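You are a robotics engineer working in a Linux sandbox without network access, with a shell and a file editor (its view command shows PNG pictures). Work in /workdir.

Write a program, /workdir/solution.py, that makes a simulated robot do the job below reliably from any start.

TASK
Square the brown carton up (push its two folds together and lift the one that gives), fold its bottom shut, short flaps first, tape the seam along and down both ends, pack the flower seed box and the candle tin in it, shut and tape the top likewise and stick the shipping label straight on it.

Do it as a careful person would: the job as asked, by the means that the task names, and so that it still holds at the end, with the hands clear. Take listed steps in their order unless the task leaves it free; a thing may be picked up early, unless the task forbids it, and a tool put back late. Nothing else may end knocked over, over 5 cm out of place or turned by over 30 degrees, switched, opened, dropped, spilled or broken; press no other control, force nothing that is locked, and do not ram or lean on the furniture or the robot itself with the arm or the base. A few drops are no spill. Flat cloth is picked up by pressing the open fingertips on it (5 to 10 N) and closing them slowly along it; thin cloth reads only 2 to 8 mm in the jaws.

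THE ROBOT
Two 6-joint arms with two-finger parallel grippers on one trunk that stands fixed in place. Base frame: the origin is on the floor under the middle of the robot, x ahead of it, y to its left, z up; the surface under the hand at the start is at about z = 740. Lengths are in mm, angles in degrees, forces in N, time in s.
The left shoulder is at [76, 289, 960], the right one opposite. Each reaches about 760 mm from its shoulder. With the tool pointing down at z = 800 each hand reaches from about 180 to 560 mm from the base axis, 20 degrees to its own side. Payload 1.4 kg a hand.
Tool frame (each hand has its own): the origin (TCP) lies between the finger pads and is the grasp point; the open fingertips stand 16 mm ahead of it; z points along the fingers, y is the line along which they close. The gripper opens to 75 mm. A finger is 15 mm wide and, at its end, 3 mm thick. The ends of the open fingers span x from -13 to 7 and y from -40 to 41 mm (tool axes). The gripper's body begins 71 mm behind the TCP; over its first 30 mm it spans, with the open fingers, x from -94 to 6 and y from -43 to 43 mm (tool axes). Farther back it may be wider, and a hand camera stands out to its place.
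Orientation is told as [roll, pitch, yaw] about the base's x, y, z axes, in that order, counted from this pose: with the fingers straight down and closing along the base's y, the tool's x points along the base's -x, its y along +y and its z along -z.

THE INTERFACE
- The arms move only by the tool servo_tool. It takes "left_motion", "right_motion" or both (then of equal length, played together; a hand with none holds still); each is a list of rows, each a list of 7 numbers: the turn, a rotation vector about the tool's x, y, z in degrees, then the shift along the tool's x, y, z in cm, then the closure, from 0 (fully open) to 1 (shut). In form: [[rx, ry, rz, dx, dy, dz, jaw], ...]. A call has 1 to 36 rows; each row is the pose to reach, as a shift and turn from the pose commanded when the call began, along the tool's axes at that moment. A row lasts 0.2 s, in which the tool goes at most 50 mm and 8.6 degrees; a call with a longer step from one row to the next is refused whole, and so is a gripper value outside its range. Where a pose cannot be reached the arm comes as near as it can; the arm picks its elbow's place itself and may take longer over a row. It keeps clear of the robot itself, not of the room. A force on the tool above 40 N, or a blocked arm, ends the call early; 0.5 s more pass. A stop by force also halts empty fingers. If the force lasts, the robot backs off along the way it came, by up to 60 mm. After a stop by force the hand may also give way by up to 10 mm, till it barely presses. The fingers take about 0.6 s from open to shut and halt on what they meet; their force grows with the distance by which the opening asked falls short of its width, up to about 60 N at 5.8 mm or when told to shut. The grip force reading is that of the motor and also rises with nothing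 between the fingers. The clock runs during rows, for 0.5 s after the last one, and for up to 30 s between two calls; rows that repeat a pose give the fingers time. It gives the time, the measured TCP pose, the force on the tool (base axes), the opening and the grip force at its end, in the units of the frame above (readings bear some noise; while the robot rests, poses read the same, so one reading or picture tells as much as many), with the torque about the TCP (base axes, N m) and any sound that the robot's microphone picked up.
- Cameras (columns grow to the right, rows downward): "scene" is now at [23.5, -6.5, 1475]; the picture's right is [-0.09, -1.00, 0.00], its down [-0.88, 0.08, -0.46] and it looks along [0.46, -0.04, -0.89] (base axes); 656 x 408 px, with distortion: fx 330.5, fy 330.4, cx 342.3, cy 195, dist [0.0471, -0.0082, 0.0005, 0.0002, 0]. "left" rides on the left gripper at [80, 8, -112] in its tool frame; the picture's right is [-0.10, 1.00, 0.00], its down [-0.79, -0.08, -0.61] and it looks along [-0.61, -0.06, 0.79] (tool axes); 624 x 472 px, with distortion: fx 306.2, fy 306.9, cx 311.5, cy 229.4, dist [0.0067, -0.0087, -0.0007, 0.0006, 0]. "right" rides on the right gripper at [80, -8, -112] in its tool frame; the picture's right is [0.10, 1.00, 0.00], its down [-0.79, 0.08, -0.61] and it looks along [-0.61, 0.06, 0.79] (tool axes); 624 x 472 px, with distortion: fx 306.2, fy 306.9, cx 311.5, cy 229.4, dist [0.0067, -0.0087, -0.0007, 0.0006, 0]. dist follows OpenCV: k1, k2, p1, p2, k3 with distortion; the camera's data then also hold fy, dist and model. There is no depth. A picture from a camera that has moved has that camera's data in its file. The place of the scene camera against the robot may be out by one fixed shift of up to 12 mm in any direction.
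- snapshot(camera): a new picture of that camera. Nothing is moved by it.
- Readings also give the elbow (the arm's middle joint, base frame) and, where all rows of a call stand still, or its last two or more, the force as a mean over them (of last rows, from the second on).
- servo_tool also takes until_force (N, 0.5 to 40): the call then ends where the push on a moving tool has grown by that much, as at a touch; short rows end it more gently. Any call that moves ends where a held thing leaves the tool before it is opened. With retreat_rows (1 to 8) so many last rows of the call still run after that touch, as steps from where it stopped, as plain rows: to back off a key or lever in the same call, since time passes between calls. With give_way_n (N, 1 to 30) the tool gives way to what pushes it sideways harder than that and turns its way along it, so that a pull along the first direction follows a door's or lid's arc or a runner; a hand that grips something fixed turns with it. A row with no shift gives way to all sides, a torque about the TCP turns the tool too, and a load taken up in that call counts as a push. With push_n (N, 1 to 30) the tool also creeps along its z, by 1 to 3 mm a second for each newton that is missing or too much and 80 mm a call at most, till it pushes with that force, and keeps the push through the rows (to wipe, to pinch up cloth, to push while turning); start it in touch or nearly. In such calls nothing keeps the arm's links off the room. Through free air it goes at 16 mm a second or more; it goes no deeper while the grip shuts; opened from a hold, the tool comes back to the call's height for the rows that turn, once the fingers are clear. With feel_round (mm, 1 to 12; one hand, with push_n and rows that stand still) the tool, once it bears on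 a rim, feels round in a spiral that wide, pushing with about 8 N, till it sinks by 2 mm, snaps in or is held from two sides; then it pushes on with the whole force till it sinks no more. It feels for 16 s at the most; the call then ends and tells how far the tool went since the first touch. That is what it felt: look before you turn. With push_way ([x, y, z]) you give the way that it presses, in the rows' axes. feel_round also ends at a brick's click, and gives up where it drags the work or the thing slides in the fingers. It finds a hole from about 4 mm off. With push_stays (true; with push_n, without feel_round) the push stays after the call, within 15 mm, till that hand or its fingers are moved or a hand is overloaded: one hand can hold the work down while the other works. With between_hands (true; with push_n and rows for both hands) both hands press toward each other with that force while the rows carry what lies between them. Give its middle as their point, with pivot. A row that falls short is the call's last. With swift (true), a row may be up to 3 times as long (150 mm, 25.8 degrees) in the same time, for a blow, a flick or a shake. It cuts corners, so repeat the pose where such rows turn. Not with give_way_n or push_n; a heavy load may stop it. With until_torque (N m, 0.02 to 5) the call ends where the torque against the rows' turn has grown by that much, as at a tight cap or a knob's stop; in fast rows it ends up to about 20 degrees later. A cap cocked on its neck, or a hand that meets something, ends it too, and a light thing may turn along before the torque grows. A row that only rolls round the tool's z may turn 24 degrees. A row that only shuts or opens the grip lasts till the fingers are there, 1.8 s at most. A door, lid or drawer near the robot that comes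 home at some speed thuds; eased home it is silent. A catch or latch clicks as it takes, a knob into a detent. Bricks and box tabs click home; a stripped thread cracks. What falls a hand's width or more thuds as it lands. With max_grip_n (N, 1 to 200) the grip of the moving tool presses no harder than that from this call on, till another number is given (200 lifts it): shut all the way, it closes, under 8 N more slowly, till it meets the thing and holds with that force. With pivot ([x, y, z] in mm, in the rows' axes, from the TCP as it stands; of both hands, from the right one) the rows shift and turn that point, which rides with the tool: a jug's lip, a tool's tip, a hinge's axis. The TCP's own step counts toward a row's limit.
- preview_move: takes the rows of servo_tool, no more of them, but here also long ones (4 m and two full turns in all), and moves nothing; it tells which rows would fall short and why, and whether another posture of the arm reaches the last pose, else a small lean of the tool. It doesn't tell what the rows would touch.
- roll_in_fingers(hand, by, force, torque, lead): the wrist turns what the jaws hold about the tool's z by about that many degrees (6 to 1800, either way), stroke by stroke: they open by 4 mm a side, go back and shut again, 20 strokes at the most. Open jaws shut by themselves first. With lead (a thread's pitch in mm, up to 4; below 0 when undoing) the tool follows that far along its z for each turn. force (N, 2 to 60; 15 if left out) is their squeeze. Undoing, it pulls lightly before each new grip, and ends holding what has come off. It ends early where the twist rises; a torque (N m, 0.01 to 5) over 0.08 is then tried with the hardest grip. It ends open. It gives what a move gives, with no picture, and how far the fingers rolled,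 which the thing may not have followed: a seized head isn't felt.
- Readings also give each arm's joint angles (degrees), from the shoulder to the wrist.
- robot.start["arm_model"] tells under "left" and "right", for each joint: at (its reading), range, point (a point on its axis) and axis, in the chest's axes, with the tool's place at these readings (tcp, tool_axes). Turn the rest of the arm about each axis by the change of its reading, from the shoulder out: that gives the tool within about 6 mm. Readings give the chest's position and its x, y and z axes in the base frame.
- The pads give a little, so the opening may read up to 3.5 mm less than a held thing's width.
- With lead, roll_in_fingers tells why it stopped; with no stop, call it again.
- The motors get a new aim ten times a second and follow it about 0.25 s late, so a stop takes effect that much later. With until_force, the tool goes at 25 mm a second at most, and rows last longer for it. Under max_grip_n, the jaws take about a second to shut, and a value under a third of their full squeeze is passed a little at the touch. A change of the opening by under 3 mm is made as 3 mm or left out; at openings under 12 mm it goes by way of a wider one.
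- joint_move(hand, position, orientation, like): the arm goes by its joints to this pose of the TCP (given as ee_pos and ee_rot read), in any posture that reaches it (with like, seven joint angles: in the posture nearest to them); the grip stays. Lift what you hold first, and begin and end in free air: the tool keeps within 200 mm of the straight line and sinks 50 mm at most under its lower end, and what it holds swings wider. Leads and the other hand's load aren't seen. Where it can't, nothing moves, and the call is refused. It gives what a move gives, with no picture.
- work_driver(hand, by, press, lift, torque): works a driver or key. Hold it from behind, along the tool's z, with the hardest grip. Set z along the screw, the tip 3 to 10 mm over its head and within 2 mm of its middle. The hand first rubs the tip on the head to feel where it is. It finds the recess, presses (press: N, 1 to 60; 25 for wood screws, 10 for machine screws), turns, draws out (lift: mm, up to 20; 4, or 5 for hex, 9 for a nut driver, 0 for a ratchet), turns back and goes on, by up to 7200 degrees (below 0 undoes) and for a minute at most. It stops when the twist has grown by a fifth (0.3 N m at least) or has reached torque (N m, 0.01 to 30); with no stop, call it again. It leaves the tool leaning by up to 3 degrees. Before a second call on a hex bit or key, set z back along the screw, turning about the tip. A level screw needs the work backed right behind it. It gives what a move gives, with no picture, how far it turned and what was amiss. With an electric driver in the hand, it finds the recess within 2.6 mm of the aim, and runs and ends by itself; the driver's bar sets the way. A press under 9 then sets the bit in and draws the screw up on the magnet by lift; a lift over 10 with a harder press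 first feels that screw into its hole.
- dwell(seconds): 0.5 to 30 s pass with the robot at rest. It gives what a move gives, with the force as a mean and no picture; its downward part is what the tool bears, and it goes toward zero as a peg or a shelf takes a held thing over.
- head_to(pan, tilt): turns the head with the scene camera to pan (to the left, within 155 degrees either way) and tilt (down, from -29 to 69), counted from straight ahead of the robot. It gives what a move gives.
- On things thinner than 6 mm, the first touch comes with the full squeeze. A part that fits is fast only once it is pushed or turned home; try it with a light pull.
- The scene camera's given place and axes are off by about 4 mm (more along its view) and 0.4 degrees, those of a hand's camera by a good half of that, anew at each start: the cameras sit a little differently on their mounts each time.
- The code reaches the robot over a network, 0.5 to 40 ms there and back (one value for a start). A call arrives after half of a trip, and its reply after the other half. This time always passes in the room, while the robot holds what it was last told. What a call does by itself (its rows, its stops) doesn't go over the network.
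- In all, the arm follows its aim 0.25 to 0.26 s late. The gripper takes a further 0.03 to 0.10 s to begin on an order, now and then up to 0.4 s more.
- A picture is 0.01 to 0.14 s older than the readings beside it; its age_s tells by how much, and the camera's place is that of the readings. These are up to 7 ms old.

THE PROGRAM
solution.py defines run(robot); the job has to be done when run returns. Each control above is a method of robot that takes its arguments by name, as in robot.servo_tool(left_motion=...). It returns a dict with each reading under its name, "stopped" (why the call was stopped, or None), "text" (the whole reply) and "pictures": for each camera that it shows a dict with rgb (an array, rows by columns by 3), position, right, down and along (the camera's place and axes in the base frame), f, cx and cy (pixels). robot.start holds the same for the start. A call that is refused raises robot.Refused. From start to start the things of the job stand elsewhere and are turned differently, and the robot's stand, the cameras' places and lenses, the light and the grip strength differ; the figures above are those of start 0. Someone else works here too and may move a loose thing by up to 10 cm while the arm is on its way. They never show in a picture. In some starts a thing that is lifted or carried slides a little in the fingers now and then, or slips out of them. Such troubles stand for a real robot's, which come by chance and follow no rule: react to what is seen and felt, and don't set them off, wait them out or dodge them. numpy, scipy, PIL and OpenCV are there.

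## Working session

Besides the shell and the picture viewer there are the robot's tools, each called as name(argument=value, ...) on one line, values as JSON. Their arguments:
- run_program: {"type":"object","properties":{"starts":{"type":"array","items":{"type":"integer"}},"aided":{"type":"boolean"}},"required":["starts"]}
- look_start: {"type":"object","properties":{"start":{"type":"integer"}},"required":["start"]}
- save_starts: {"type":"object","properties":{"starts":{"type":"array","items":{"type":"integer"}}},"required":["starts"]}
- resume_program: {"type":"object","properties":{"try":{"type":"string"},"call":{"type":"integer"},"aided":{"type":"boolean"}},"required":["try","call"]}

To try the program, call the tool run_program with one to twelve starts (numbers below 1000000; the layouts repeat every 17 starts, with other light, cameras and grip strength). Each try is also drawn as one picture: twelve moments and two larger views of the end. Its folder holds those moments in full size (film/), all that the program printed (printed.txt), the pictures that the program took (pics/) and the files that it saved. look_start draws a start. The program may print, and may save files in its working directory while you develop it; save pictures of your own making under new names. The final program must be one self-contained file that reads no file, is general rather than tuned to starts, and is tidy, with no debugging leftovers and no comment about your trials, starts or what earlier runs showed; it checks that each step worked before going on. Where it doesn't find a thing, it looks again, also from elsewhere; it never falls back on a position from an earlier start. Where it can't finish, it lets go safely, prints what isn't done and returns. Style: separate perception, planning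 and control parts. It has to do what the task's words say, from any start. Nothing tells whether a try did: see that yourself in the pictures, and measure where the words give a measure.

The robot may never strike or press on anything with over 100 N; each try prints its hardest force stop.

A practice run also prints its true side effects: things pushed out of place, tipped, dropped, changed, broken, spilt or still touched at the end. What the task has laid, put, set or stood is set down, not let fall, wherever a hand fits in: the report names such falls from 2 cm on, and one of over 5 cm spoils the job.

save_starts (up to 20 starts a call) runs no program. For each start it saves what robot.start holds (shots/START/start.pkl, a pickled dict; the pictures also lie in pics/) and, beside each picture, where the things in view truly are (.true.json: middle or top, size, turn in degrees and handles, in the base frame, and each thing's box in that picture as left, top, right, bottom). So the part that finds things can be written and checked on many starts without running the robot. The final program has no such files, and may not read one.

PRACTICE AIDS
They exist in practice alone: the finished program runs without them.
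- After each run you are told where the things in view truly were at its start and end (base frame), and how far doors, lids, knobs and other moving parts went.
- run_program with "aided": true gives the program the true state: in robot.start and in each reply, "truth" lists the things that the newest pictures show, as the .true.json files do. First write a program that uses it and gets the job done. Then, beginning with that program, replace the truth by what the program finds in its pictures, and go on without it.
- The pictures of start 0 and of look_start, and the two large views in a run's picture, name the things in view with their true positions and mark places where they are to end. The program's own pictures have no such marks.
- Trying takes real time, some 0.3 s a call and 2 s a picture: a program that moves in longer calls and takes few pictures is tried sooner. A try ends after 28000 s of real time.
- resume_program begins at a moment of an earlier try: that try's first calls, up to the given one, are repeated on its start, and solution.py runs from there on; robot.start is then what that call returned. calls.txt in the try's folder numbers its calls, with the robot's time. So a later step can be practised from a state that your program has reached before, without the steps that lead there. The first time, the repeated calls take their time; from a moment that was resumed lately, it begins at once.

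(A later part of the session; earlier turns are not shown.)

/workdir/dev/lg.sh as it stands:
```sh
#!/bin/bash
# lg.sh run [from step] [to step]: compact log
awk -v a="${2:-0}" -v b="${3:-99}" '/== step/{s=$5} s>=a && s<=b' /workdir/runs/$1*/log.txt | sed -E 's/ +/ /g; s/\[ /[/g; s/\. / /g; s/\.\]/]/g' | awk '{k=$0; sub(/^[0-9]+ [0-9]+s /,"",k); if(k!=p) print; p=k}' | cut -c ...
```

```bash
cd /workdir && dev/lg.sh 078_start32 14 14 | sed -E 's/(BB|FB|LB|RB|w)=[0-9]+ //g; s/[()'"'"']//g; s/, goal,/ g/g; s/, 792\] y/ /; s/ t90//' | awk '/PAD/{f=1} f' | cut -d' ' -f3- | paste - - | cut -c1-200 | head -40
```

```text
PAD l, -8,94,91 g -8,94,92, ff, 0,0,0, F, -1,0,0 r, -9,-94,92 g -8,-94,92, ff, 0,0,0, F, 1,1,0	pic LT=87 RT=88 c[437, -181 -166
refit q0.83 d1	pic LT=87 RT=88 c[437, -181 -166
PAD l, -9,93,57 g -8,91,58, ff, 0,0,0, F, 0,-1,1 r, -7,-92,58 g -8,-91,58, ff, 0,0,0, F, 1,0,1	pic LT=87 RT=88 c[437, -181 -166
PAD l, -8,82,61 g -8,79,60, ff, 0,0,0, F, 0,2,-1 r, -7,-79,65 g -8,-79,60, ff, 0,0,0, F, 0,-1,0	pic BT=13 FT=12 LT=87 RT=88 c[436, -182 -167
PAD l, -9,66,60 g -8,69,60, ff, 1,-6,-2, F, -1,5,1 r, -8,-64,65 g -8,-68,60, ff, -1,6,-2, F, 3,-5,2	pic BT=13 FT=13 LT=87 RT=88 c[436, -182 -167
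PAD l, -9,66,60 g -8,69,60, ff, 1,-5,-2, F, 0,5,1 r, -8,-63,64 g -8,-68,60, ff, 0,6,-4, F, 0,-4,3	pic BT=13 FT=13 LT=87 RT=88 c[436, -182 -167
PAD l, -9,66,60 g -8,69,60, ff, 1,-5,-2, F, -3,6,2 r, -8,-64,64 g -8,-68,60, ff, 1,6,-5, F, 1,-3,4	pic BT=13 FT=13 LT=87 RT=88 c[436, -182 -167
PAD l, -9,66,60 g -8,69,60, ff, 1,-5,-2, F, 0,4,2 r, -8,-64,63 g -8,-68,60, ff, 2,5,-6, F, -1,-4,4	insist 5 [1 -5 -2] [2 5 -6]
pic BT=14 FT=12 LT=87 RT=88 c[436, -182 -167	PAD l, -9,64,60 g -8,58,58, ff, 1,-4,-3, F, -2,7,3 r, -7,-65,59 g -8,-58,58, ff, 2,4,-7, F, 0,-5,5
pic BT=17 FT=14 LT=87 RT=88 c[436, -182 -167	PAD l, -9,62,59 g -8,59,58, ff, 2,-5,-4, F, -2,6,3 r, -7,-64,58 g -8,-58,58, ff, 2,5,-8, F, 0,-5,5
pic BT=21 FT=14 LT=87 RT=88 c[436, -182 -167	PAD l, -9,58,58 g -8,58,58, ff, 3,-6,-4, F, -4,6,4 r, -7,-63,58 g -8,-58,58, ff, 2,6,-8, F, 0,-5,5
pic BT=21 FT=16 LT=87 RT=88 c[436, -182 -167	PAD l, -9,58,58 g -8,58,58, ff, 3,-6,-4, F, -2,6,2 r, -7,-61,58 g -8,-58,58, ff, 1,7,-7, F, 1,-6,5
pic BT=36 FT=23 LT=87 RT=88 c[436, -182 -167	PAD l, -9,45,50 g -8,44,51, ff, 3,-5,-6, F, -2,3,5 r, -6,-56,51 g -8,-44,52, ff, 2,4,-9, F, 1,-6,5
pic BT=38 FT=26 LT=87 RT=88 c[436, -182 -167	PAD l, -9,44,49 g -8,44,51, ff, 3,-5,-6, F, -2,5,6 r, -6,-53,50 g -8,-44,52, ff, 1,6,-8, F, 0,-5,6
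pic BT=38 FT=31 LT=88 RT=88 c[436, -182 -167	PAD l, -9,44,49 g -8,44,51, ff, 3,-4,-5, F, -2,3,5 r, -6,-49,49 g -8,-44,52, ff, 1,7,-7, F, 0,-7,5
pic BT=39 FT=32 LT=88 RT=88 c[436, -182 -167	PAD l, -9,42,48 g -8,44,51, ff, 2,-4,-5, F, -1,5,5 r, -6,-48,48 g -8,-44,52, ff, -1,7,-6, F, 2,-6,4
insist 6 [2 -4 -5] [-1 7 -6]	pic BT=53 FT=49 LT=88 RT=88 c[436, -182 -167
PAD l, -8,34,38 g -8,35,39, ff, 2,-3,-6, F, -1,2,5 r, -6,-37,38 g -8,-35,39, ff, 0,5,-8, F, 2,-3,5	pic BT=69 FT=68 LT=89 RT=89 c[436, -182 -167
PAD l, -6,27,24 g -8,30,25, ff, 2,-1,-6, F, 1,0,6 r, -6,-29,24 g -8,-30,25, ff, 0,3,-9, F, 1,-1,8	pic BT=87 FT=90 LT=90 RT=90 c[436, -182 -167
PAD l, -6,24,6 g -8,27,6, ff, 1,1,-6, F, 0,-2,4 r, -6,-28,5 g -8,-28,5, ff, 1,0,-9, F, 0,0,10	pic BT=66 FT=63 LT=89 RT=89 c[436, -181 -167
PAD l, -8,27,28 g -8,23,29, ff, 0,0,0, F, -1,3,0 r, -4,-27,33 g -8,-23,28, ff, 0,0,0, F, 0,0,-2	pic BT=50 FT=52 LT=88 RT=88 c[436, -181 -167
PAD l, -7,85,95 g -8,87,94, ff, 0,0,0, F, -1,1,-1 r, -8,-88,99 g -8,-87,94, ff, 0,0,0, F, -1,0,-1	!! not done: fold the top shut
```

```bash
cd /workdir; dev/lg.sh 077_start37 5 8 | grep -v -e extended | cut -c1-130 | head -32; grep plan_places runs/077_start37/log.txt; for r in runs/07[247]*; do echo -n "$r: "; awk '/== step 7/{f=1} /== step 8/{f=0} f && /find carton/' $r/log.txt | sed -E 's/ +/ /g; s/.*find carton//; s/q0.*//' | uniq | tr '\n' '|'; echo; done
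```

```text
130 181s == step 5 bring the carton within reach
130 181s find carton [471.1 -235.6 -85.3] [] q0.97
143 194s pic w=2 c[471, -235, 742] y-85 t0
143 194s refit q0.85 d4
156 209s pic w=2 c[409, -118, 742] y-90 t0
156 209s find carton [408.8 -117.7 -90.1] [] q0.97
156 209s == step 6 calibrate at the work place
156 209s find carton [408.8 -117.7 -90.1] [] q0.97
203 280s pic w=2 c[409, -118, 742] y-90 t0
203 280s find carton [408.9 -117.6 -90.1] [] q0.97
203 280s == step 7 square the carton up
203 280s find carton [408.1 -118.6 -90.1] [] q0.97
203 280s observe flat
203 280s find carton [408.1 -118.6 -90.1] [] q0.97
212 305s pic w=2 c[409, -118, 742] y-90 t0
212 305s refit q0.97 d2
214 307s play TOUCH [0.5 1 -2.1] [3.7 -2 8 ]
216 309s play TOUCH [-0.5 -2.5 -1.6] [3 1.9 9.2]
252 358s pic w=93 c[412, -134, 742] y-91 t0
252 358s find carton [412.5 -134.6 -0.2] [93] q0.94
252 358s observe lying
252 358s == step 8 stand it bottom up
252 358s find carton [412.5 -135.2 -0.4] [93] q0.94
252 358s observe lying
259 372s pic w=93 c[412, -134, 742] y-91 t0
259 372s refit q0.91 d0
263 378s grip right 3.6
274 396s pic BB=-2 w=86 c[319, -114, 742] y-92 t0
274 396s find carton [320.3 -116.7 -1.7] [87] q0.93
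274 396s observe lying
275 396s SHORT right hand would fall short: row 31 (row 31: the arm would meet the robot's body; short by 13.0 mm and 3.0 degrees;
276 396s SHORT right hand would fall short: row 27 (row 27: the arm would meet the robot's body; short by 13.0 mm and 3.0 degrees;
51 66s plan_places [[405, -115, -90], [400, -125, -90], [420, -130, 0], [375, -60, -90], [430, -140, 8]]
runs/072_start17:  [414.1 -92.2 -76.7] [] | [ 406.7 -103.1 12.8] [92.] |
runs/072_start19:  [ 413.4 -118.9 -88.2] [] | [ 418.1 -131.4 2.5] [93.] |
runs/072_start21:  [ 400.1 -117. -94.5] [] | [ 397.8 -128.1 -5.4] [92.] |
runs/072_start23:  [ 404.6 -191.9 -107.8] [] | [ 401.2 -196.5 -13.3] [92.] |
runs/072_start30:  [ 371.9 -142.3 -80.7] [] | [ 355.4 -162.1 -1. ] [93.] |
runs/074_start19:  [ 414.6 -120.9 -87.9] [] | [ 424. -134.5 0.5] [93.] |
runs/074_start20: 
runs/074_start22:  [ 443. -114.7 -92.4] [] | [ 444.9 -128.5 -2.1] [93.] |
runs/074_start24:  [ 410.6 -116.3 -87.4] [] | [ 413.2 -120.4 3.2] [93.] |
runs/074_start25:  [ 414.1 -119.6 -90.5] [] | [ 415.2 -130.2 1.2] [93.] |
runs/074_start30:  [ 398.1 -181.2 -85.7] [] | [ 404.4 -200.2 -6.6] [94.] |
runs/077_start26:  [ 458.2 -138.5 -90. ] [] | [ 430.6 -158. 1. ] [93.] |
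runs/077_start27:  [413.6 -96.6 -82.5] [] | [ 410.7 -119.9 1.5] [93.] |
runs/077_start28:  [ 399.4 -121.3 -88.5] [] | [ 403.5 -131.1 3.8] [92.] |
runs/077_start29:  [ 408.7 -119.3 -93.6] [] | [ 410.7 -132.2 -10.2] [92.] |
runs/077_start31: 
runs/077_start32:  [ 399.9 -117.6 -94.6] [] | [ 402.2 -126.4 -4. ] [93.] |
runs/077_start33:  [ 404.5 -146.2 -89.9] [] | [ 387.8 -133.7 9.9] [97.] |
runs/077_start36:  [ 412.4 -122. -88.8] [] | [ 416.1 -139. 2. ] [93.] |
runs/077_start37:  [ 408.1 -118.6 -90.1] [] | [ 412.5 -134.6 -0.2] [93.] |
```

View /workdir/runs/077_start37/film.png

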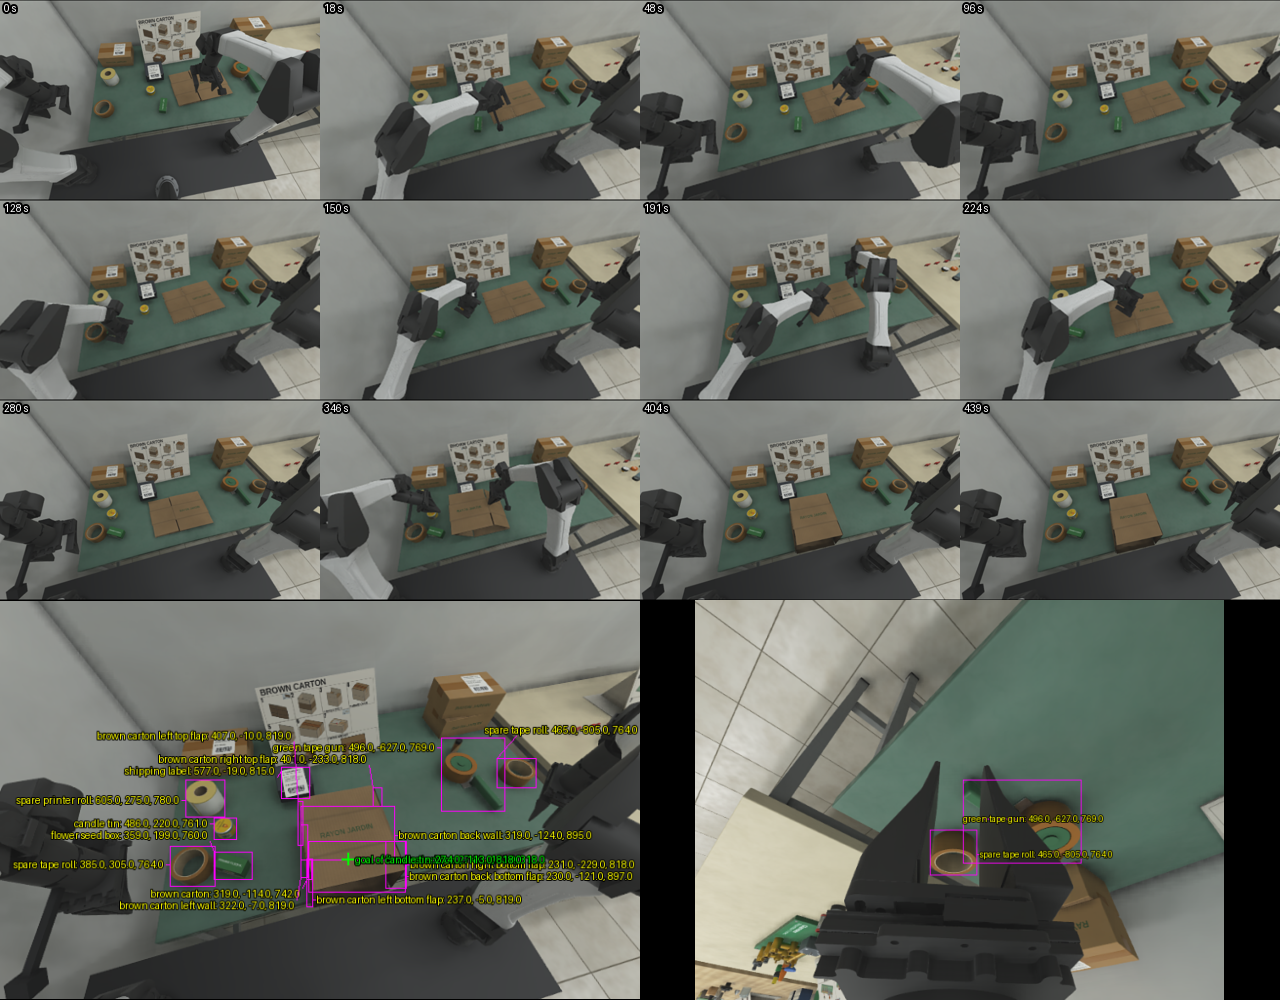

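```bash
cd /workdir; wc -l src/*.py; cat dev/mk.sh; cat dev/ed.py; ls dev; ls runs | tail -20
```

```text
   251 src/a_geometry.py
   572 src/b_perception.py
   469 src/c_planning.py
   241 src/d_control.py
   882 src/e_job.py
  2415 total
#!/bin/bash
# mk.sh last verbose_steps(comma list) [resume pkl] [extra.py] | mk.sh final
cd /workdir
if [ "$1" = final ]; then cat src/[a-e]_*.py > solution.py; else
(cat src/[a-e]_*.py; echo "LAST, VERBOSE, RESUME = $1, [$2], '/workdir/runs/$3'"; cat dev/wrap.py $4) > solution.py; fi
python3 -m py_compile solution.py; python3 -m pyflakes solution.py 2>/dev/null | head
def sub(f,a,b,n=1):
    s=open(f).read(); assert s.count(a)>=1,(f,a); assert n==0 or s.count(a)==n,(a,s.count(a)); open(f,'w').write(s.replace(a,b))
def between(f,a,b,new):
    s=open(f).read(); i=s.index(a); j=s.index(b,i+1); open(f,'w').write(s[:i]+new+s[j:])
A,B,C,D,E=['/workdir/src/'+x for x in ('a_geometry.py','b_perception.py','c_planning.py','d_control.py','e_job.py')]
W='/workdir/dev/wrap.py'
b.sh
base.py
base_old.py
cam.py
ctl.py
ctl0.py
dbg.py
dry.py
ed.py
exp1.py
exp10.py
exp11.py
exp12.py
exp13.py
exp14.py
exp15.py
exp16.py
exp17.py
exp18.py
exp19.py
exp2.py
exp20.py
exp21.py
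exp22.py
exp23.py
exp24.py
exp25.py
exp26.py
exp27.py
exp28.py
exp29.py
exp3.py
exp30.py
exp4.py
exp5.py
exp6.py
exp7.py
exp8.py
exp9.py
exp9b.py
kin.py
kin_old.py
lg.sh
lib1.py
mk.sh
model.py
off.py
per.py
plan.py
rl.sh
show.py
wrap.py
x_fold.py
x_gun.py
x_once.py
x_probe.py
072_start30
073_start19
074_start19
074_start20
074_start22
074_start24
074_start25
074_start30
075_start30
076_start22
077_start26
077_start27
077_start28
077_start29
077_start31
077_start32
077_start33
077_start36
077_start37
078_start32
```

```bash
cd /workdir; cat src/d_control.py
```

```text
# ========================================================================================= control

class OutOfReach(Trouble):
    """A move was not made because an arm would have fallen short."""


class Arm:
    """State of one arm: what was commanded, what is read, and the calibration between them."""
    FRICTION = vec(0.2, 0.6, 0.6, 0.35, 0.35, 0.4)
    STIFFNESS = np.radians(vec(80, 80, 80, 10, 10, 10))

    def __init__(self, name, start):
        self.name = name
        self.model = self.told = ArmModel(start['arm_model'][name], np.array(start['chest position']))
        self.offset, self.trim = np.zeros(6), np.zeros(6)
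        self.carry()
        self.update(start)
        self.forget()
        self.gap, self.gripping = self.width, False

    def update(self, reply):
        self.reading = pose(reply[f'{self.name}_ee_pos'], from_rpy(reply[f'{self.name}_ee_rot']))
        self.width = float(reply[f'{self.name}_grip_width'])

    def calibrate(self, calibration):
        self.model, self.offset, _ = calibration.arm(self.name, calibration.x)
        self.goal = self.pose

    def carry(self, balls=NOTHING, load=(0, 0, 0, 0), point=(0, 0, 14)):
        """Tells the shape and the weight (place, N) of what the tool holds, and the point with which it pushes."""
        self.carried, self.load, self.point = balls, vec(*load), vec(*point)

    def forget(self):
        self.command, self.goal, self.lead, self.push = self.reading, self.pose, np.zeros(6), np.zeros(3)

    def learn(self):
        """Takes what the joints lack of their goals into the trim."""
        error = self.model.ik(self.goal) - self.q
        self.trim = np.clip(self.trim + 0.8 * error, -2.5, 2.5)
        self.lead = np.clip(self.lead + 1.5 * error, -self.FRICTION, self.FRICTION)

    def needed_push(self, most):
        """The push that would bring the tool's point to its goal against a steady resistance."""
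        J = self.model.jacobian(self.q, self.point)
        compliance = J.T @ (J / self.STIFFNESS[:, None]) / (1000 * math.radians(1))
        force = self.push + 0.8 * np.linalg.solve(compliance, self.lag)
        return force * min(1.0, most / np.linalg.norm(force))

    @property
    def lag(self):
        return apply(self.goal, self.point) - apply(self.pose, self.point)

    @property
    def q(self):
        return self.told.ik(self.reading) + self.offset

    @property
    def pose(self):
        return self.model.fk(self.q)

    def as_obstacle(self):
        return OtherArm(self.model, self.q, self.width, self.carried)

    def commands(self, path, push):
        """What to command so that the tool truly follows the path, against its friction and a growing push."""
        before, out = self.model.ik(self.goal), []
        for q, force in zip(self.model.ik(np.array(path)), np.linspace(self.push, push, len(path) + 1)[1:]):
            self.lead = np.clip(self.lead + 3 * (q - before), -self.FRICTION, self.FRICTION)
            before = q
            torques = self.model.torques(q, force, self.point) + self.model.torques(q, self.load[3] * Z, self.load[:3])
            out.append(q - self.offset + self.lead + self.trim + torques / self.STIFFNESS)
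        self.goal, self.push = path[-1], np.array(push, float)
        return list(self.told.fk(np.clip(out, self.told.lo + 1, self.told.hi - 1)))


class Rig:
    """Moves both arms along paths of true poses, and takes pictures."""

    def __init__(self, robot):
        self.robot = robot
        self.arm = {hand: Arm(hand, robot.start) for hand in HANDS}
        self.left, self.right = self.arm['left'], self.arm['right']
        self.calibration = Calibration({hand: arm.told for hand, arm in self.arm.items()})
        self.sounds = []

    def take(self, reply):
        self.sounds += str(reply.get('heard') or '').replace(',', ' ').split()
        for arm in self.arm.values():
            arm.update(reply)
        return reply

    def dwell(self, seconds):
        self.take(self.robot.dwell(seconds=seconds))

    def come_to_rest(self):
        for _ in range(5):
            before = [arm.reading for arm in self.arm.values()]
            self.dwell(0.5)
            if all(apart(T, arm.reading) < 0.8 for T, arm in zip(before, self.arm.values())):
                break

    def held_up(self, hand, by):
        """Tells whether a hand stays that far from its goal, also when it has stopped swinging."""
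        if np.linalg.norm(self.arm[hand].lag) > by:
            self.come_to_rest()
        return np.linalg.norm(self.arm[hand].lag) > by

    def look(self, camera='scene', with_loads=False):
        """Takes a picture and blanks the arms in it, and what they carry unless that is to be seen."""
        if camera in HANDS or with_loads:
            self.come_to_rest()
        picture = self.robot.snapshot(camera=camera)['pictures'][camera]
        view = View(picture, camera, self.arm[camera].reading if camera in HANDS else None)
        view.T = self.calibration.camera(view)
        for hand, arm in self.arm.items():
            view.hide(arm_solids(arm.model, arm.q, arm.width, NOTHING if with_loads else arm.carried, hand == camera))
        return view

    def send(self, commands, gaps, strict=False, **options):
        """Plays commanded poses. A strict move is left out if it would fall short."""
        before, rows = {hand: self.arm[hand].command for hand in commands}, []
        for i in range(len(next(iter(commands.values())))):
            parts = max(len(line(before[hand], path[i], 49, 8.4)) for hand, path in commands.items())
            rows += [{hand: (blend(before[hand], path[i], (k + 1) / parts), gaps[hand][i]) for hand, path in commands.items()}
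                     for k in range(parts)]
            before = {hand: path[i] for hand, path in commands.items()}
        for first in range(0, len(rows), 36):
            chunk = rows[first:first + 36]
            motions = {f'{hand}_motion': [self.row(hand, *row[hand]) for row in chunk] for hand in commands}
            short = 'fall short' in self.robot.preview_move(**motions)['text']
            if short and strict:
                for hand in commands:
                    self.arm[hand].goal = self.arm[hand].pose
                raise OutOfReach('an arm has no free way')
            for hand in commands:
                self.arm[hand].command, self.arm[hand].gap = chunk[-1][hand]
            stopped = str(self.take(self.robot.servo_tool(**motions, **options))['stopped'] or '')
            let_go = re.search(r'row (\d+) \((\w+) hand\): the held thing left', stopped)
            harmless = not stopped or let_go and not self.arm[let_go[2]].gripping
            if let_go:
                self.arm[let_go[2]].gripping = False
            if stopped or short:
                for hand in commands:
                    self.resync(hand, harmless)
            if not harmless:
                raise Trouble(stopped.split(';')[0])
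            if stopped:
                rest = rows[first + int(let_go[1]) - 1:]
                return self.send(*[{hand: [row[hand][i] for row in rest] for hand in commands} for i in (0, 1)], **options)

    def row(self, hand, command, gap):
        step = inv(self.arm[hand].command) @ command
        return [float(x) for x in (*logr(step[:3, :3]), *step[:3, 3] / 10, np.clip(1 - gap / OPENING, 0, 1))]

    def resync(self, hand, keep_goal):
        """Makes the commanded pose known again after a move that did not end as told."""
        arm = self.arm[hand]
        goal, push = arm.goal, arm.push
        arm.forget()
        try:
            self.take(self.robot.joint_move(hand=hand, position=arm.command[:3, 3].tolist(),
                                            orientation=to_rpy(arm.command[:3, :3]).tolist()))
        except self.robot.Refused:
            pass
        if keep_goal:
            arm.goal, arm.push = goal, push

    def play(self, paths, gaps=None, push=None, **options):
        """Follows one true pose a row with each hand."""
        n = max(len(path) for path in paths.values())
        commands, opening = {}, {}
        for hand, path in paths.items():
            arm = self.arm[hand]
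            commands[hand] = arm.commands(list(path) + [path[-1]] * (n - len(path)), (push or {}).get(hand, arm.push))
            opening[hand] = np.broadcast_to((gaps or {}).get(hand, arm.gap), n)
        self.send(commands, opening, **options)

    def move(self, goals, step=40.0, turn=7.0, rows=0, gaps=None, push=None):
        """Straight lines to a pose, or through a list of poses, for each hand."""
        paths = {}
        for hand, stops in goals.items():
            before, paths[hand] = self.arm[hand].goal, []
            for T in stops if isinstance(stops, list) else [stops]:
                paths[hand] += line(before, T, step, turn, rows)
                before = T
        self.play(paths, gaps, push)

    def press(self, rows=3, **forces):
        """Changes the hands' pushes where they stand."""
        self.play({hand: [self.arm[hand].goal] * rows for hand in forces}, push=forces)

    def travel(self, hand, goal, obstacles, gap=None, gentle=False):
        """Goes to a pose through free air."""
        arm = self.arm[hand]
        gap = arm.gap if gap is None else gap
        balls = np.vstack([hand_balls(max(gap, arm.width)), arm.carried])
        obstacles = [*obstacles, *BODY, self.arm[OTHER[hand]].as_obstacle()]
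        for margin in (25, 45, 70):
            way, miss = find_route(arm, arm.model.ik(arm.goal), arm.model.ik(goal), balls, obstacles, margin)
            if miss > margin:
                break
            try:
                rows = rows_along(arm.model, way, *((25, 5) if gentle else (40, 7)))
                return self.play({hand: rows}, {hand: gap}, {hand: 0 * Z}, strict=True)
            except OutOfReach:
                pass
        raise OutOfReach(f'the {hand} arm has no free way')

    def settle(self, *hands, tries=3):
        """Trims the commands till the hands are at their goals; for free air only."""
        for _ in range(tries):
            off = {self.arm[hand]: (self.arm[hand].lag, self.arm[hand].trim) for hand in hands
                   if np.linalg.norm(self.arm[hand].lag) > 1.5}
            if not off:
                break
            for arm in off:
                arm.learn()
            self.play({arm.name: [arm.goal] for arm in off})
            for arm, (lag, trim) in off.items():
                if np.linalg.norm(lag) > 8 and arm.lag @ lag > 0.85 * lag @ lag:
                    arm.trim = trim
                    raise Trouble(f'the {arm.name} hand is held up by something')

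    def insist(self, *hands, most, within=4.0, tries=3):
        """Pushes harder till the hands are at their goals; gives how far they stay behind."""
        for left in range(tries, -1, -1):
            behind = max(np.linalg.norm(self.arm[hand].lag) for hand in hands)
            if behind < within or not left:
                return behind
            self.press(2, **{hand: self.arm[hand].needed_push(most) for hand in hands})

    def jaws(self, hand, gap, rows=4, **options):
        self.arm[hand].gripping = False
        self.send({hand: [self.arm[hand].command] * rows}, {hand: [gap] * rows}, **options)

    def grip(self, hand, force):
        self.jaws(hand, 0, 7, max_grip_n=force)
        self.arm[hand].gripping = True
        return self.arm[hand].width
```

```bash
cd /workdir; sed -n 1,420p src/e_job.py
```

```text
# ========================================================================================= the job

class Taping:
    """One strip of tape: up the far wall, along the seam and down the near wall, the left hand holding the flaps."""

    def __init__(self, rig, carton, upright, obstacles, laid):
        self.rig, self.carton, self.obstacles = rig, carton, obstacles
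        self.top, self.grip, self.bias = SHUT_TOP[upright], GUN_GRIP, np.zeros(3)
        self.stuck_at = LONG / 2 - laid

    def roller(self):
        return apply(inv(self.carton) @ self.rig.right.pose, self.rig.right.point)

    def roll(self, x, z, slope, push=(0, 0, 0), rows=2):
        """Moves the roller, z counted from the top, and steers it back to the seam; gives the sounds heard."""
        heard = len(self.rig.sounds)
        goal = gun_pose(self.carton, self.grip, x + self.bias[0], self.top + z + self.bias[2], slope, self.bias[1])
        self.rig.move(dict(right=goal), 10, 4, rows, push=dict(right=self.carton[:3, :3] @ vec(*push)))
        self.bias[1] = np.clip(self.bias[1] - 0.7 * self.roller()[1], -25, 25)
        return self.rig.sounds[heard:]

    def hold(self, x, heading, pitch, lift):
        rig = self.rig
        block = carton_block(self.carton, self.top + lift - 25)
        rig.travel('left', straddle_pose(self.carton, x, self.top + lift, heading, pitch), [*self.obstacles, block], OPENING)
        rig.settle('left', tries=1)
        rig.move(dict(left=straddle_pose(self.carton, x, self.top + 2, heading, pitch)), 8, push=dict(left=-13 * Z))

    def let_go(self, *way):
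        self.rig.move(dict(left=shift(0, 0, 6) @ self.rig.left.goal), rows=4, push=dict(left=0 * Z))
        self.rig.move(dict(left=list(way)), 20)

    def start(self, empty):
        """Brings the roller over the far end and sees where it truly is, as the gun sags and slides in the fingers."""
        rig = self.rig
        block = carton_block(self.carton, self.top + 50)
        rig.travel('right', gun_pose(self.carton, self.grip, 150, self.top + 25, 62), [*self.obstacles, block], gentle=True)
        rig.settle('right')
        view = rig.look(with_loads=True)
        gun = rig.right.pose @ inv(self.grip)
        off = find_roller(view, empty, gun)
        if off is None:
            raise Trouble('the tape gun does not sit well in the hand')
        self.grip = slid_grip(self.grip, off @ gun[:3, 2])
        rig.right.point = apply(inv(self.grip), ROLLER)

    def far_wall(self):
        self.rig.move(dict(right=gun_pose(self.carton, self.grip, 142, self.top - 50, FAR_SLOPE)), 15)
        self.rig.settle('right')
        self.roll(122, -52, FAR_SLOPE, rows=3)
        self.roll(125, -52, FAR_SLOPE, (-4.5, 0, 0), 4)
        for z in (-42, -32, -22, -12):
            self.roll(125, z, FAR_SLOPE, (-4.5, 0, 0))
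        self.bias[0] = np.clip(self.roller()[0] - 122.5, -12, 12)
        self.roll(127, -10, FAR_SLOPE, rows=4)
        self.roll(127, 16, FAR_SLOPE)

    def set_down(self, force):
        """Sets the roller on the top, a little before the tape's end."""
        x = self.stuck_at = float(np.clip(self.stuck_at + 12, -76, 102))
        self.roll(x, 16, top_slope(x))
        self.roll(x, 9, top_slope(x))
        self.roll(x, 9, top_slope(x), (0, 0, -force), 4)
        self.bias[2] = np.clip(self.roller()[2] - self.top - 7.5, -6, 6)
        return x

    def along(self, x, end):
        """Rolls along the top; where no tape is heard to come off for a while, it goes back and presses harder."""
        force = 5.0
        while x > end:
            x = max(x - 12, end)
            if 'rip' in self.roll(x, 9, top_slope(x), (-1, 0, -force)):
                self.stuck_at = x
            elif self.stuck_at - x > 45:
                force += 2
                if force > 11:
                    raise Trouble('the tape does not come off the roll')
                self.roll(x, 18, top_slope(x), rows=3)
                x = self.set_down(force)
        return x

    def near_wall(self, slope):
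        """Rolls down the near wall and tilts the gun till its blade cuts the tape."""
        self.rig.press(2, left=self.carton[:3, :3] @ vec(-3, 0, -13))
        self.bias[2] = np.clip(self.roller()[2] - self.top - 7.5, -8, 8)
        self.roll(-102, 16, slope, rows=4)
        for x, z in ((-133, 16), (-133, -17), (-120, -17)):
            self.roll(x, z, slope)
        heard = self.roll(-123, -18, slope, (4.5, 0, 0), 4)
        for z, tilt in [(z, 0) for z in (-26, -35, -44, -53, -60)] + [(-60, tilt) for tilt in range(4, 25, 4)]:
            heard += self.roll(-123, z, slope + tilt, (4.5, 0, 0))
            if 'snap' in heard and (z < -40 or heard.count('rip') > 2):
                break
        self.roll(-140, z + 5, slope + tilt, rows=4)
        self.rig.move(dict(right=gun_pose(self.carton, self.grip, -160, self.top + 40, min(slope + tilt, 60))), 20)

    def lay(self, near_slope):
        """Lays the strip, or what is missing of it."""
        if self.stuck_at > 44:
            self.hold(-20, -35, 45, 75)
            if self.stuck_at > 100:
                self.far_wall()
            x = self.along(self.set_down(5), 56)
            self.let_go(straddle_pose(self.carton, -50, self.top + 50), straddle_pose(self.carton, -20, self.top + 80, y=150))
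        else:
            x = self.set_down(5)
        x = self.along(x, -76)
        self.hold(58, -65, 40, 35)
        self.along(x, -100)
        self.near_wall(near_slope)
        self.let_go(straddle_pose(self.carton, 30, self.top + 70, -65, 40, 100))


class Job:
    """The steps of the job. Each looks first, acts if it has to, and is called again till it sees its aim reached."""
    HEAD = (-14, 54)
    STATES = dict(lying=(lying_shape, (85,), (10,), 160), inverted=(standing_shape(False), None, (3, 10, 10, 10), 256),
                  tumbled=(tumbled_shape, (), (), 230), upright=(standing_shape(True), None, (3, 10, 10, 10), 182))

    def __init__(self, robot):
        self.rig = Rig(robot)
        self.items = make_items()
        self.poster, self.left_edge = on_table(640, -150, 0), 330.0
        self.feeder = self.gun = self.gun_home = self.table = self.places = self.view = None
        self.state, self.carton, self.clutter = 'flat', None, []
        self.flaps = (0, 0, 0)
        self.holding, self.rest, self.label_hand = {}, dict(PARK), None
        self.squeeze, self.creep = 15.0, 20.0
        self.strips = 0

    def steps(self):
        box, tin = self.items
        return [('look over the table', self.survey), ('calibrate', self.calibrate), ('plan the places', self.plan_places),
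                (f'set the {box.name} aside', lambda: self.set_aside(box)), (f'set the {tin.name} aside', lambda: self.set_aside(tin)),
                ('bring the carton within reach', self.fetch), ('calibrate at the work place', self.calibrate),
                ('square the carton up', self.square), ('stand it bottom up', self.invert),
                ('fold the bottom shut', lambda: self.fold_end(False)), ('tape the bottom', lambda: self.tape_end(False)),
                ('turn the carton over', self.turn_over),
                (f'pack the {box.name}', lambda: self.pack(box)), (f'pack the {tin.name}', lambda: self.pack(tin)),
                ('fold the top shut', lambda: self.fold_end(True)), ('tape the top', lambda: self.tape_end(True)),
                ('stick the label on', self.label)]

    # What is in the way, and looking.

    @property
    def tall(self):
        return [*poster_blocks(self.poster), wall_block(self.left_edge)]

    def carton_blocks(self):
        if self.carton is None:
            return []
        if self.state == 'flat':
            return [Block(self.carton.frame, (-112, -127, 0), (262, 127, 12))]
        height = self.STATES[self.state][3]
        if self.state in ('lying', 'tumbled'):
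            half = 115 if self.state == 'lying' else 80
            return [Block(self.carton.frame, (-128, -half, 0), (128, half, height))]
        return [carton_block(self.carton.frame, height - 76 * (1 - sincos(min(self.flaps))[1]))]

    def in_transit(self):
        return [LOW_THINGS, *self.tall, *self.carton_blocks()]

    def fixtures(self):
        return [*self.tall, *feeder_blocks(self.feeder), *gun_blocks(self.gun), *self.clutter, *BODY]

    def at_table(self, but=None):
        loose = [item.block() for item in self.items if item is not but and not item.packed]
        return [*self.fixtures(), *loose]

    def go(self, hand, goal, gap=None, gentle=False):
        """Travels to a pose; the other arm makes way if it has to."""
        try:
            self.rig.travel(hand, goal, self.in_transit(), gap, gentle)
        except OutOfReach:
            self.park(OTHER[hand])
            self.rig.travel(hand, goal, self.in_transit(), gap, gentle)

    def park(self, *hands):
        for hand in sorted(hands or HANDS, key=lambda hand: -self.rig.arm[hand].goal[2, 3]):
            if apart(self.rig.arm[hand].goal, self.rest[hand]) > 40:
                self.view = None
                self.rig.travel(hand, self.rest[hand], self.in_transit(), gentle=self.rig.arm[hand].gripping)

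    def overview(self):
        self.park()
        if self.view is None:
            self.view = self.rig.look()
        return self.view

    def find(self, name, finder, least=0.45):
        """Looks for a thing: from the head as it stands, then with the head turned."""
        seen = finder(self.overview())
        if seen.quality < least:
            for head in (self.HEAD, (12, 56), (-35, 52), (-10, 66)):
                self.rig.robot.head_to(pan=head[0], tilt=head[1])
                seen = finder(self.rig.look())
                if seen.quality >= least:
                    break
            self.rig.robot.head_to(pan=self.HEAD[0], tilt=self.HEAD[1])
            self.view = None
        if seen.quality < least:
            raise Trouble(f'the {name} is not to be seen')
        return seen

    def observe(self, *states):
        """Finds the carton and tells in which of these states it is."""
        fits = {}

        def finder(view):
            for state in states:
                if state == 'flat':
                    fits[state] = find_flat_carton(view)
                    continue
                shape, extra, spread, _ = self.STATES[state]
                yaws, extra = (range(-120, 60, 12), (90, *self.flaps)) if extra is None else (range(-48, 49, 12), extra)
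                fits[state] = find_carton(view, shape, self.carton.frame, yaws, extra, spread)
            return fits[max(states, key=lambda state: fits[state].pixels * (1.01 if state == self.state else 1))]

        self.carton = self.find('carton', finder)
        self.state = next(state for state in states if fits[state] is self.carton)
        return self.state

    def confirm(self):
        """With the hands about to touch the carton, checks that it still is where it was seen."""
        seen, view = self.carton, self.rig.look()
        shape = flat_shape if self.state == 'flat' else lambda: self.STATES[self.state][0](*seen.extra)
        if Match(view, shape, seen.frame, 40).share_seen(shape(), seen.frame) < 0.4:
            return
        now = refine(view, shape, seen.frame)
        if now.quality < 0.3 or apart(now.frame, seen.frame) > 16:
            raise Trouble('the carton has been moved')

    def approach(self, hand, name, shape, frame, ready, gap):
        """Goes to a pose in a thing's frame and looks at the thing from there; gives the thing's frame."""
        for _ in range(3):
            self.go(hand, frame @ ready, gap)
            self.rig.settle(hand)
            seen = refine(self.rig.look(hand), shape, frame, margin=60)
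            if seen.quality < 0.4:
                break
            found = pose(seen.frame[:3, 3], frame[:3, :3]) if shape is tin_shape else seen.frame
            if apart(found, frame) < 18:
                return found
            frame = found
        raise Trouble(f'the {name} has been moved')

    def descend(self, hand, name, shape, frame, grip):
        """Lowers the open hand round a thing, with a last look before the fingers pass its top."""
        rig = self.rig
        rig.move({hand: shift(0, 0, 34) @ frame @ grip}, 15)
        rig.settle(hand, tries=1)
        seen = refine(rig.look(hand), shape, frame)
        if seen.quality < 0.35 or apart(seen.frame @ grip, frame @ grip, 0) > 12:
            raise Trouble(f'the {name} has been moved')
        for height in (11, 0):
            rig.move({hand: shift(0, 0, height) @ frame @ grip}, 10)
            if rig.arm[hand].lag[2] < -9:
                raise Trouble(f'the {hand} hand has come down on something')

    # Getting ready.

    def survey(self):
        self.rig.robot.head_to(pan=self.HEAD[0], tilt=self.HEAD[1])
        self.observe('flat')
        self.find_surroundings()
        return True

    def find_surroundings(self):
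        poster = find_poster(self.overview())
        self.poster = poster.frame if poster.quality > 0.35 else self.poster
        self.left_edge = max(self.left_edge, find_left_edge(self.overview()))
        roll = find_spare_roll(self.overview())
        self.clutter = roll_blocks(roll.frame) if roll.quality > 0.4 else []

    def calibrate(self):
        rig = self.rig
        self.observe('flat')
        before, views = self.carton.frame, []
        for hand in HANDS:
            for goal in viewing_poses(rig.arm[hand], apply(before, (75, 0, 10)), [*self.in_transit(), *BODY], 5):
                try:
                    rig.travel(hand, goal, self.in_transit(), OPENING)
                except OutOfReach:
                    continue
                views.append(rig.look(hand))
            self.park()
        self.observe('flat')
        if apart(self.carton.frame, before) > 4:
            raise Trouble('the carton has been moved')
        calibration, agreeing = rig.calibration.extended([self.overview(), *views], before)
        if min(agreeing.count(hand) for hand in HANDS) < 3:
            raise Trouble('the pictures of the carton do not agree')
        rig.calibration = calibration
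        for arm in rig.arm.values():
            arm.calibrate(calibration)
        self.view.T = calibration.camera(self.view)
        return True

    def plan_places(self):
        self.observe('flat')
        self.feeder = self.find('shipping label', find_feeder).frame
        self.gun = self.find('tape gun', find_gun).frame
        for item in self.items:
            item.frame = self.find(item.name, item.find).frame
        self.find_surroundings()
        loose = [apply(item.frame, item.shape()['thing'][0]) for item in self.items]
        self.table = TableMap(self.overview(), [apply(self.carton.frame, flat_shape()['card'][0]), *loose])
        self.places = Places(self.rig.arm, self.table, self.fixtures(), self.items)
        return True

    # The two things to be packed.

    def best_grip(self, hand, item, leans, rolls):
        """The best grip with the opening of the jaws for it, and its comfort."""
        grips = item.grips(leans, rolls)
        options = [[item.frame @ grip, item.frame @ above(grip)] for grip, _, _ in grips]
        obstacles = [TABLE_TOP, *self.at_table(item), *(self.carton_blocks() if self.state != 'flat' else [])]
        for gap in (OPENING, item.size[1] + 15):
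            best, ease = best_of(self.rig.arm[hand], options, [0.05 * lean + 0.3 * abs(roll) for _, lean, roll in grips], gap, obstacles)
            if ease > 5:
                break
        return (grips[best][0], gap), ease

    def pick(self, hand, item, grip, gap):
        rig = self.rig
        item.frame = self.approach(hand, item.name, item.shape, item.frame, above(grip), gap)
        self.descend(hand, item.name, item.shape, item.frame, grip)
        if abs(rig.grip(hand, item.force) - item.size[1] + 1.5) > 6:
            raise Trouble(f'the {item.name} is not between the fingers')
        self.holding[hand] = item, grip
        rig.arm[hand].carry(carried_balls(grip, item.balls()))
        rig.move({hand: shift(0, 0, 100) @ item.frame @ grip}, 15)

    def release(self, hand, gap):
        self.rig.jaws(hand, gap, 5)
        self.rig.arm[hand].carry()
        del self.holding[hand]

    def free_spot(self, hand, item, grip):
        """A frame at the left of the table where this grip can set the thing down and the left hand take it again."""
        others = [other.frame[:3, 3] for other in self.items if other is not item and not other.packed]
        spots = [vec(x, y, TABLE) for x in range(240, 541, 20) for y in np.arange(self.places.busy_to + 25, 420, 20)]
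        spots = [p for p in spots if all(math.dist(p, other) > 110 for other in others)]
        spots = sorted(spots, key=lambda p: 0.1 * math.dist(p[:2], (360, 220)) - min(self.table.room(p[None])[0], 60))[:40]
        frames = np.array([on_table(p[0], p[1], yaw) for p in spots for yaw in range(-180, 180, 20)])
        obstacles, balls = [TABLE_TOP, *self.at_table(item)], hand_balls(OPENING)
        down = comfort(self.rig.arm[hand], frames @ grip, balls, obstacles)
        again = np.max([comfort(self.rig.left, frames @ g, balls, obstacles) for g, _, _ in item.grips([item.lean], [0])[::3 if len(item.headings) > 2 else 1]], 0)
        room = np.minimum(self.table.room(frames[:, :3, 3]), 60)
        return frames[np.argmax(2 * np.minimum(down, 10) + 2 * np.minimum(again, 10) + 0.5 * room - 0.002 * np.arange(len(frames)))]

    def put_down(self, hand):
        rig = self.rig
        item, grip = self.holding[hand]
        spot = self.free_spot(hand, item, grip)
        self.go(hand, shift(0, 0, 90) @ spot @ grip, gentle=True)
        rig.move({hand: shift(0, 0, 15) @ spot @ grip}, 15)
        rig.settle(hand)
        rig.move({hand: shift(0, 0, -1) @ spot @ grip}, 5)
        self.release(hand, OPENING)
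        item.frame = spot
        rig.move({hand: shift(0, 0, 80) @ spot @ grip}, 20)

    def move_item(self, item):
        choices = {hand: self.best_grip(hand, item, range(0, 51, 10), (0, -10, 10, -20, 20)) for hand in HANDS}
        hand = 'left' if choices['left'][1] > min(choices['right'][1], 4) - 1 else 'right'
        self.pick(hand, item, *choices[hand][0])
        self.put_down(hand)

    def set_aside(self, item):
        item.frame = self.find(item.name, item.find).frame
        if item.frame[1, 3] > self.places.busy_to and self.best_grip('left', item, [item.lean], [0])[1] > 5:
            return True
        self.move_item(item)
        return False

    def pack(self, item):
        rig = self.rig
        self.observe('upright')
        if item.packed:
            seen = item.find(self.overview())
            inside = seen.frame is None or np.all(np.abs(apply(inv(self.carton.frame), seen.frame[:3, 3])[:2]) < (125, 100))
            item.packed = inside or seen.quality < 0.5
            return item.packed
        if not self.relocate(self.places.top_across):
            return False
        item.frame = self.find(item.name, item.find).frame
        grip, ease = self.best_grip('left', item, [item.lean], [0])
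        if ease < 2:
            self.move_item(item)
            return False
        self.pick('left', item, *grip)
        way = [reach_in(facing(self.carton.frame, -90), *point) for point in item.way]
        self.go('left', way[0], gentle=True)
        rig.settle('left')
        self.confirm()
        for goal in way[1:]:
            rig.move(dict(left=goal), 10, 3)
            if rig.held_up('left', 14):
                raise Trouble(f'the {item.name} does not go in')
        self.release('left', item.size[1] + 7)
        item.packed = True
        rig.move(dict(left=way[-2::-1]), 12, 3)
        return False

    # From a flat carton to a tube that stands bottom up.

    def ready_to_square(self):
        frame = self.carton.frame
        room = comfort(self.rig.right, lift_pose(frame, 275, 0), hand_balls(7), self.at_table())
        return apart(frame, self.places.flat, 200) < (32 if room > 1 else 12)

    def fetch(self):
        """Drags the flat carton to its place with a fingertip of each hand, keeping away from the back of the table."""
        rig = self.rig
        self.observe('flat')
        start, goal = self.carton.frame, self.places.flat
        if self.ready_to_square():
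            return True
        spots = dict(left=[(-50, 0), (-70, -50), (-85, -100)], right=[(200, 0), (220, 50), (235, 100)])
```

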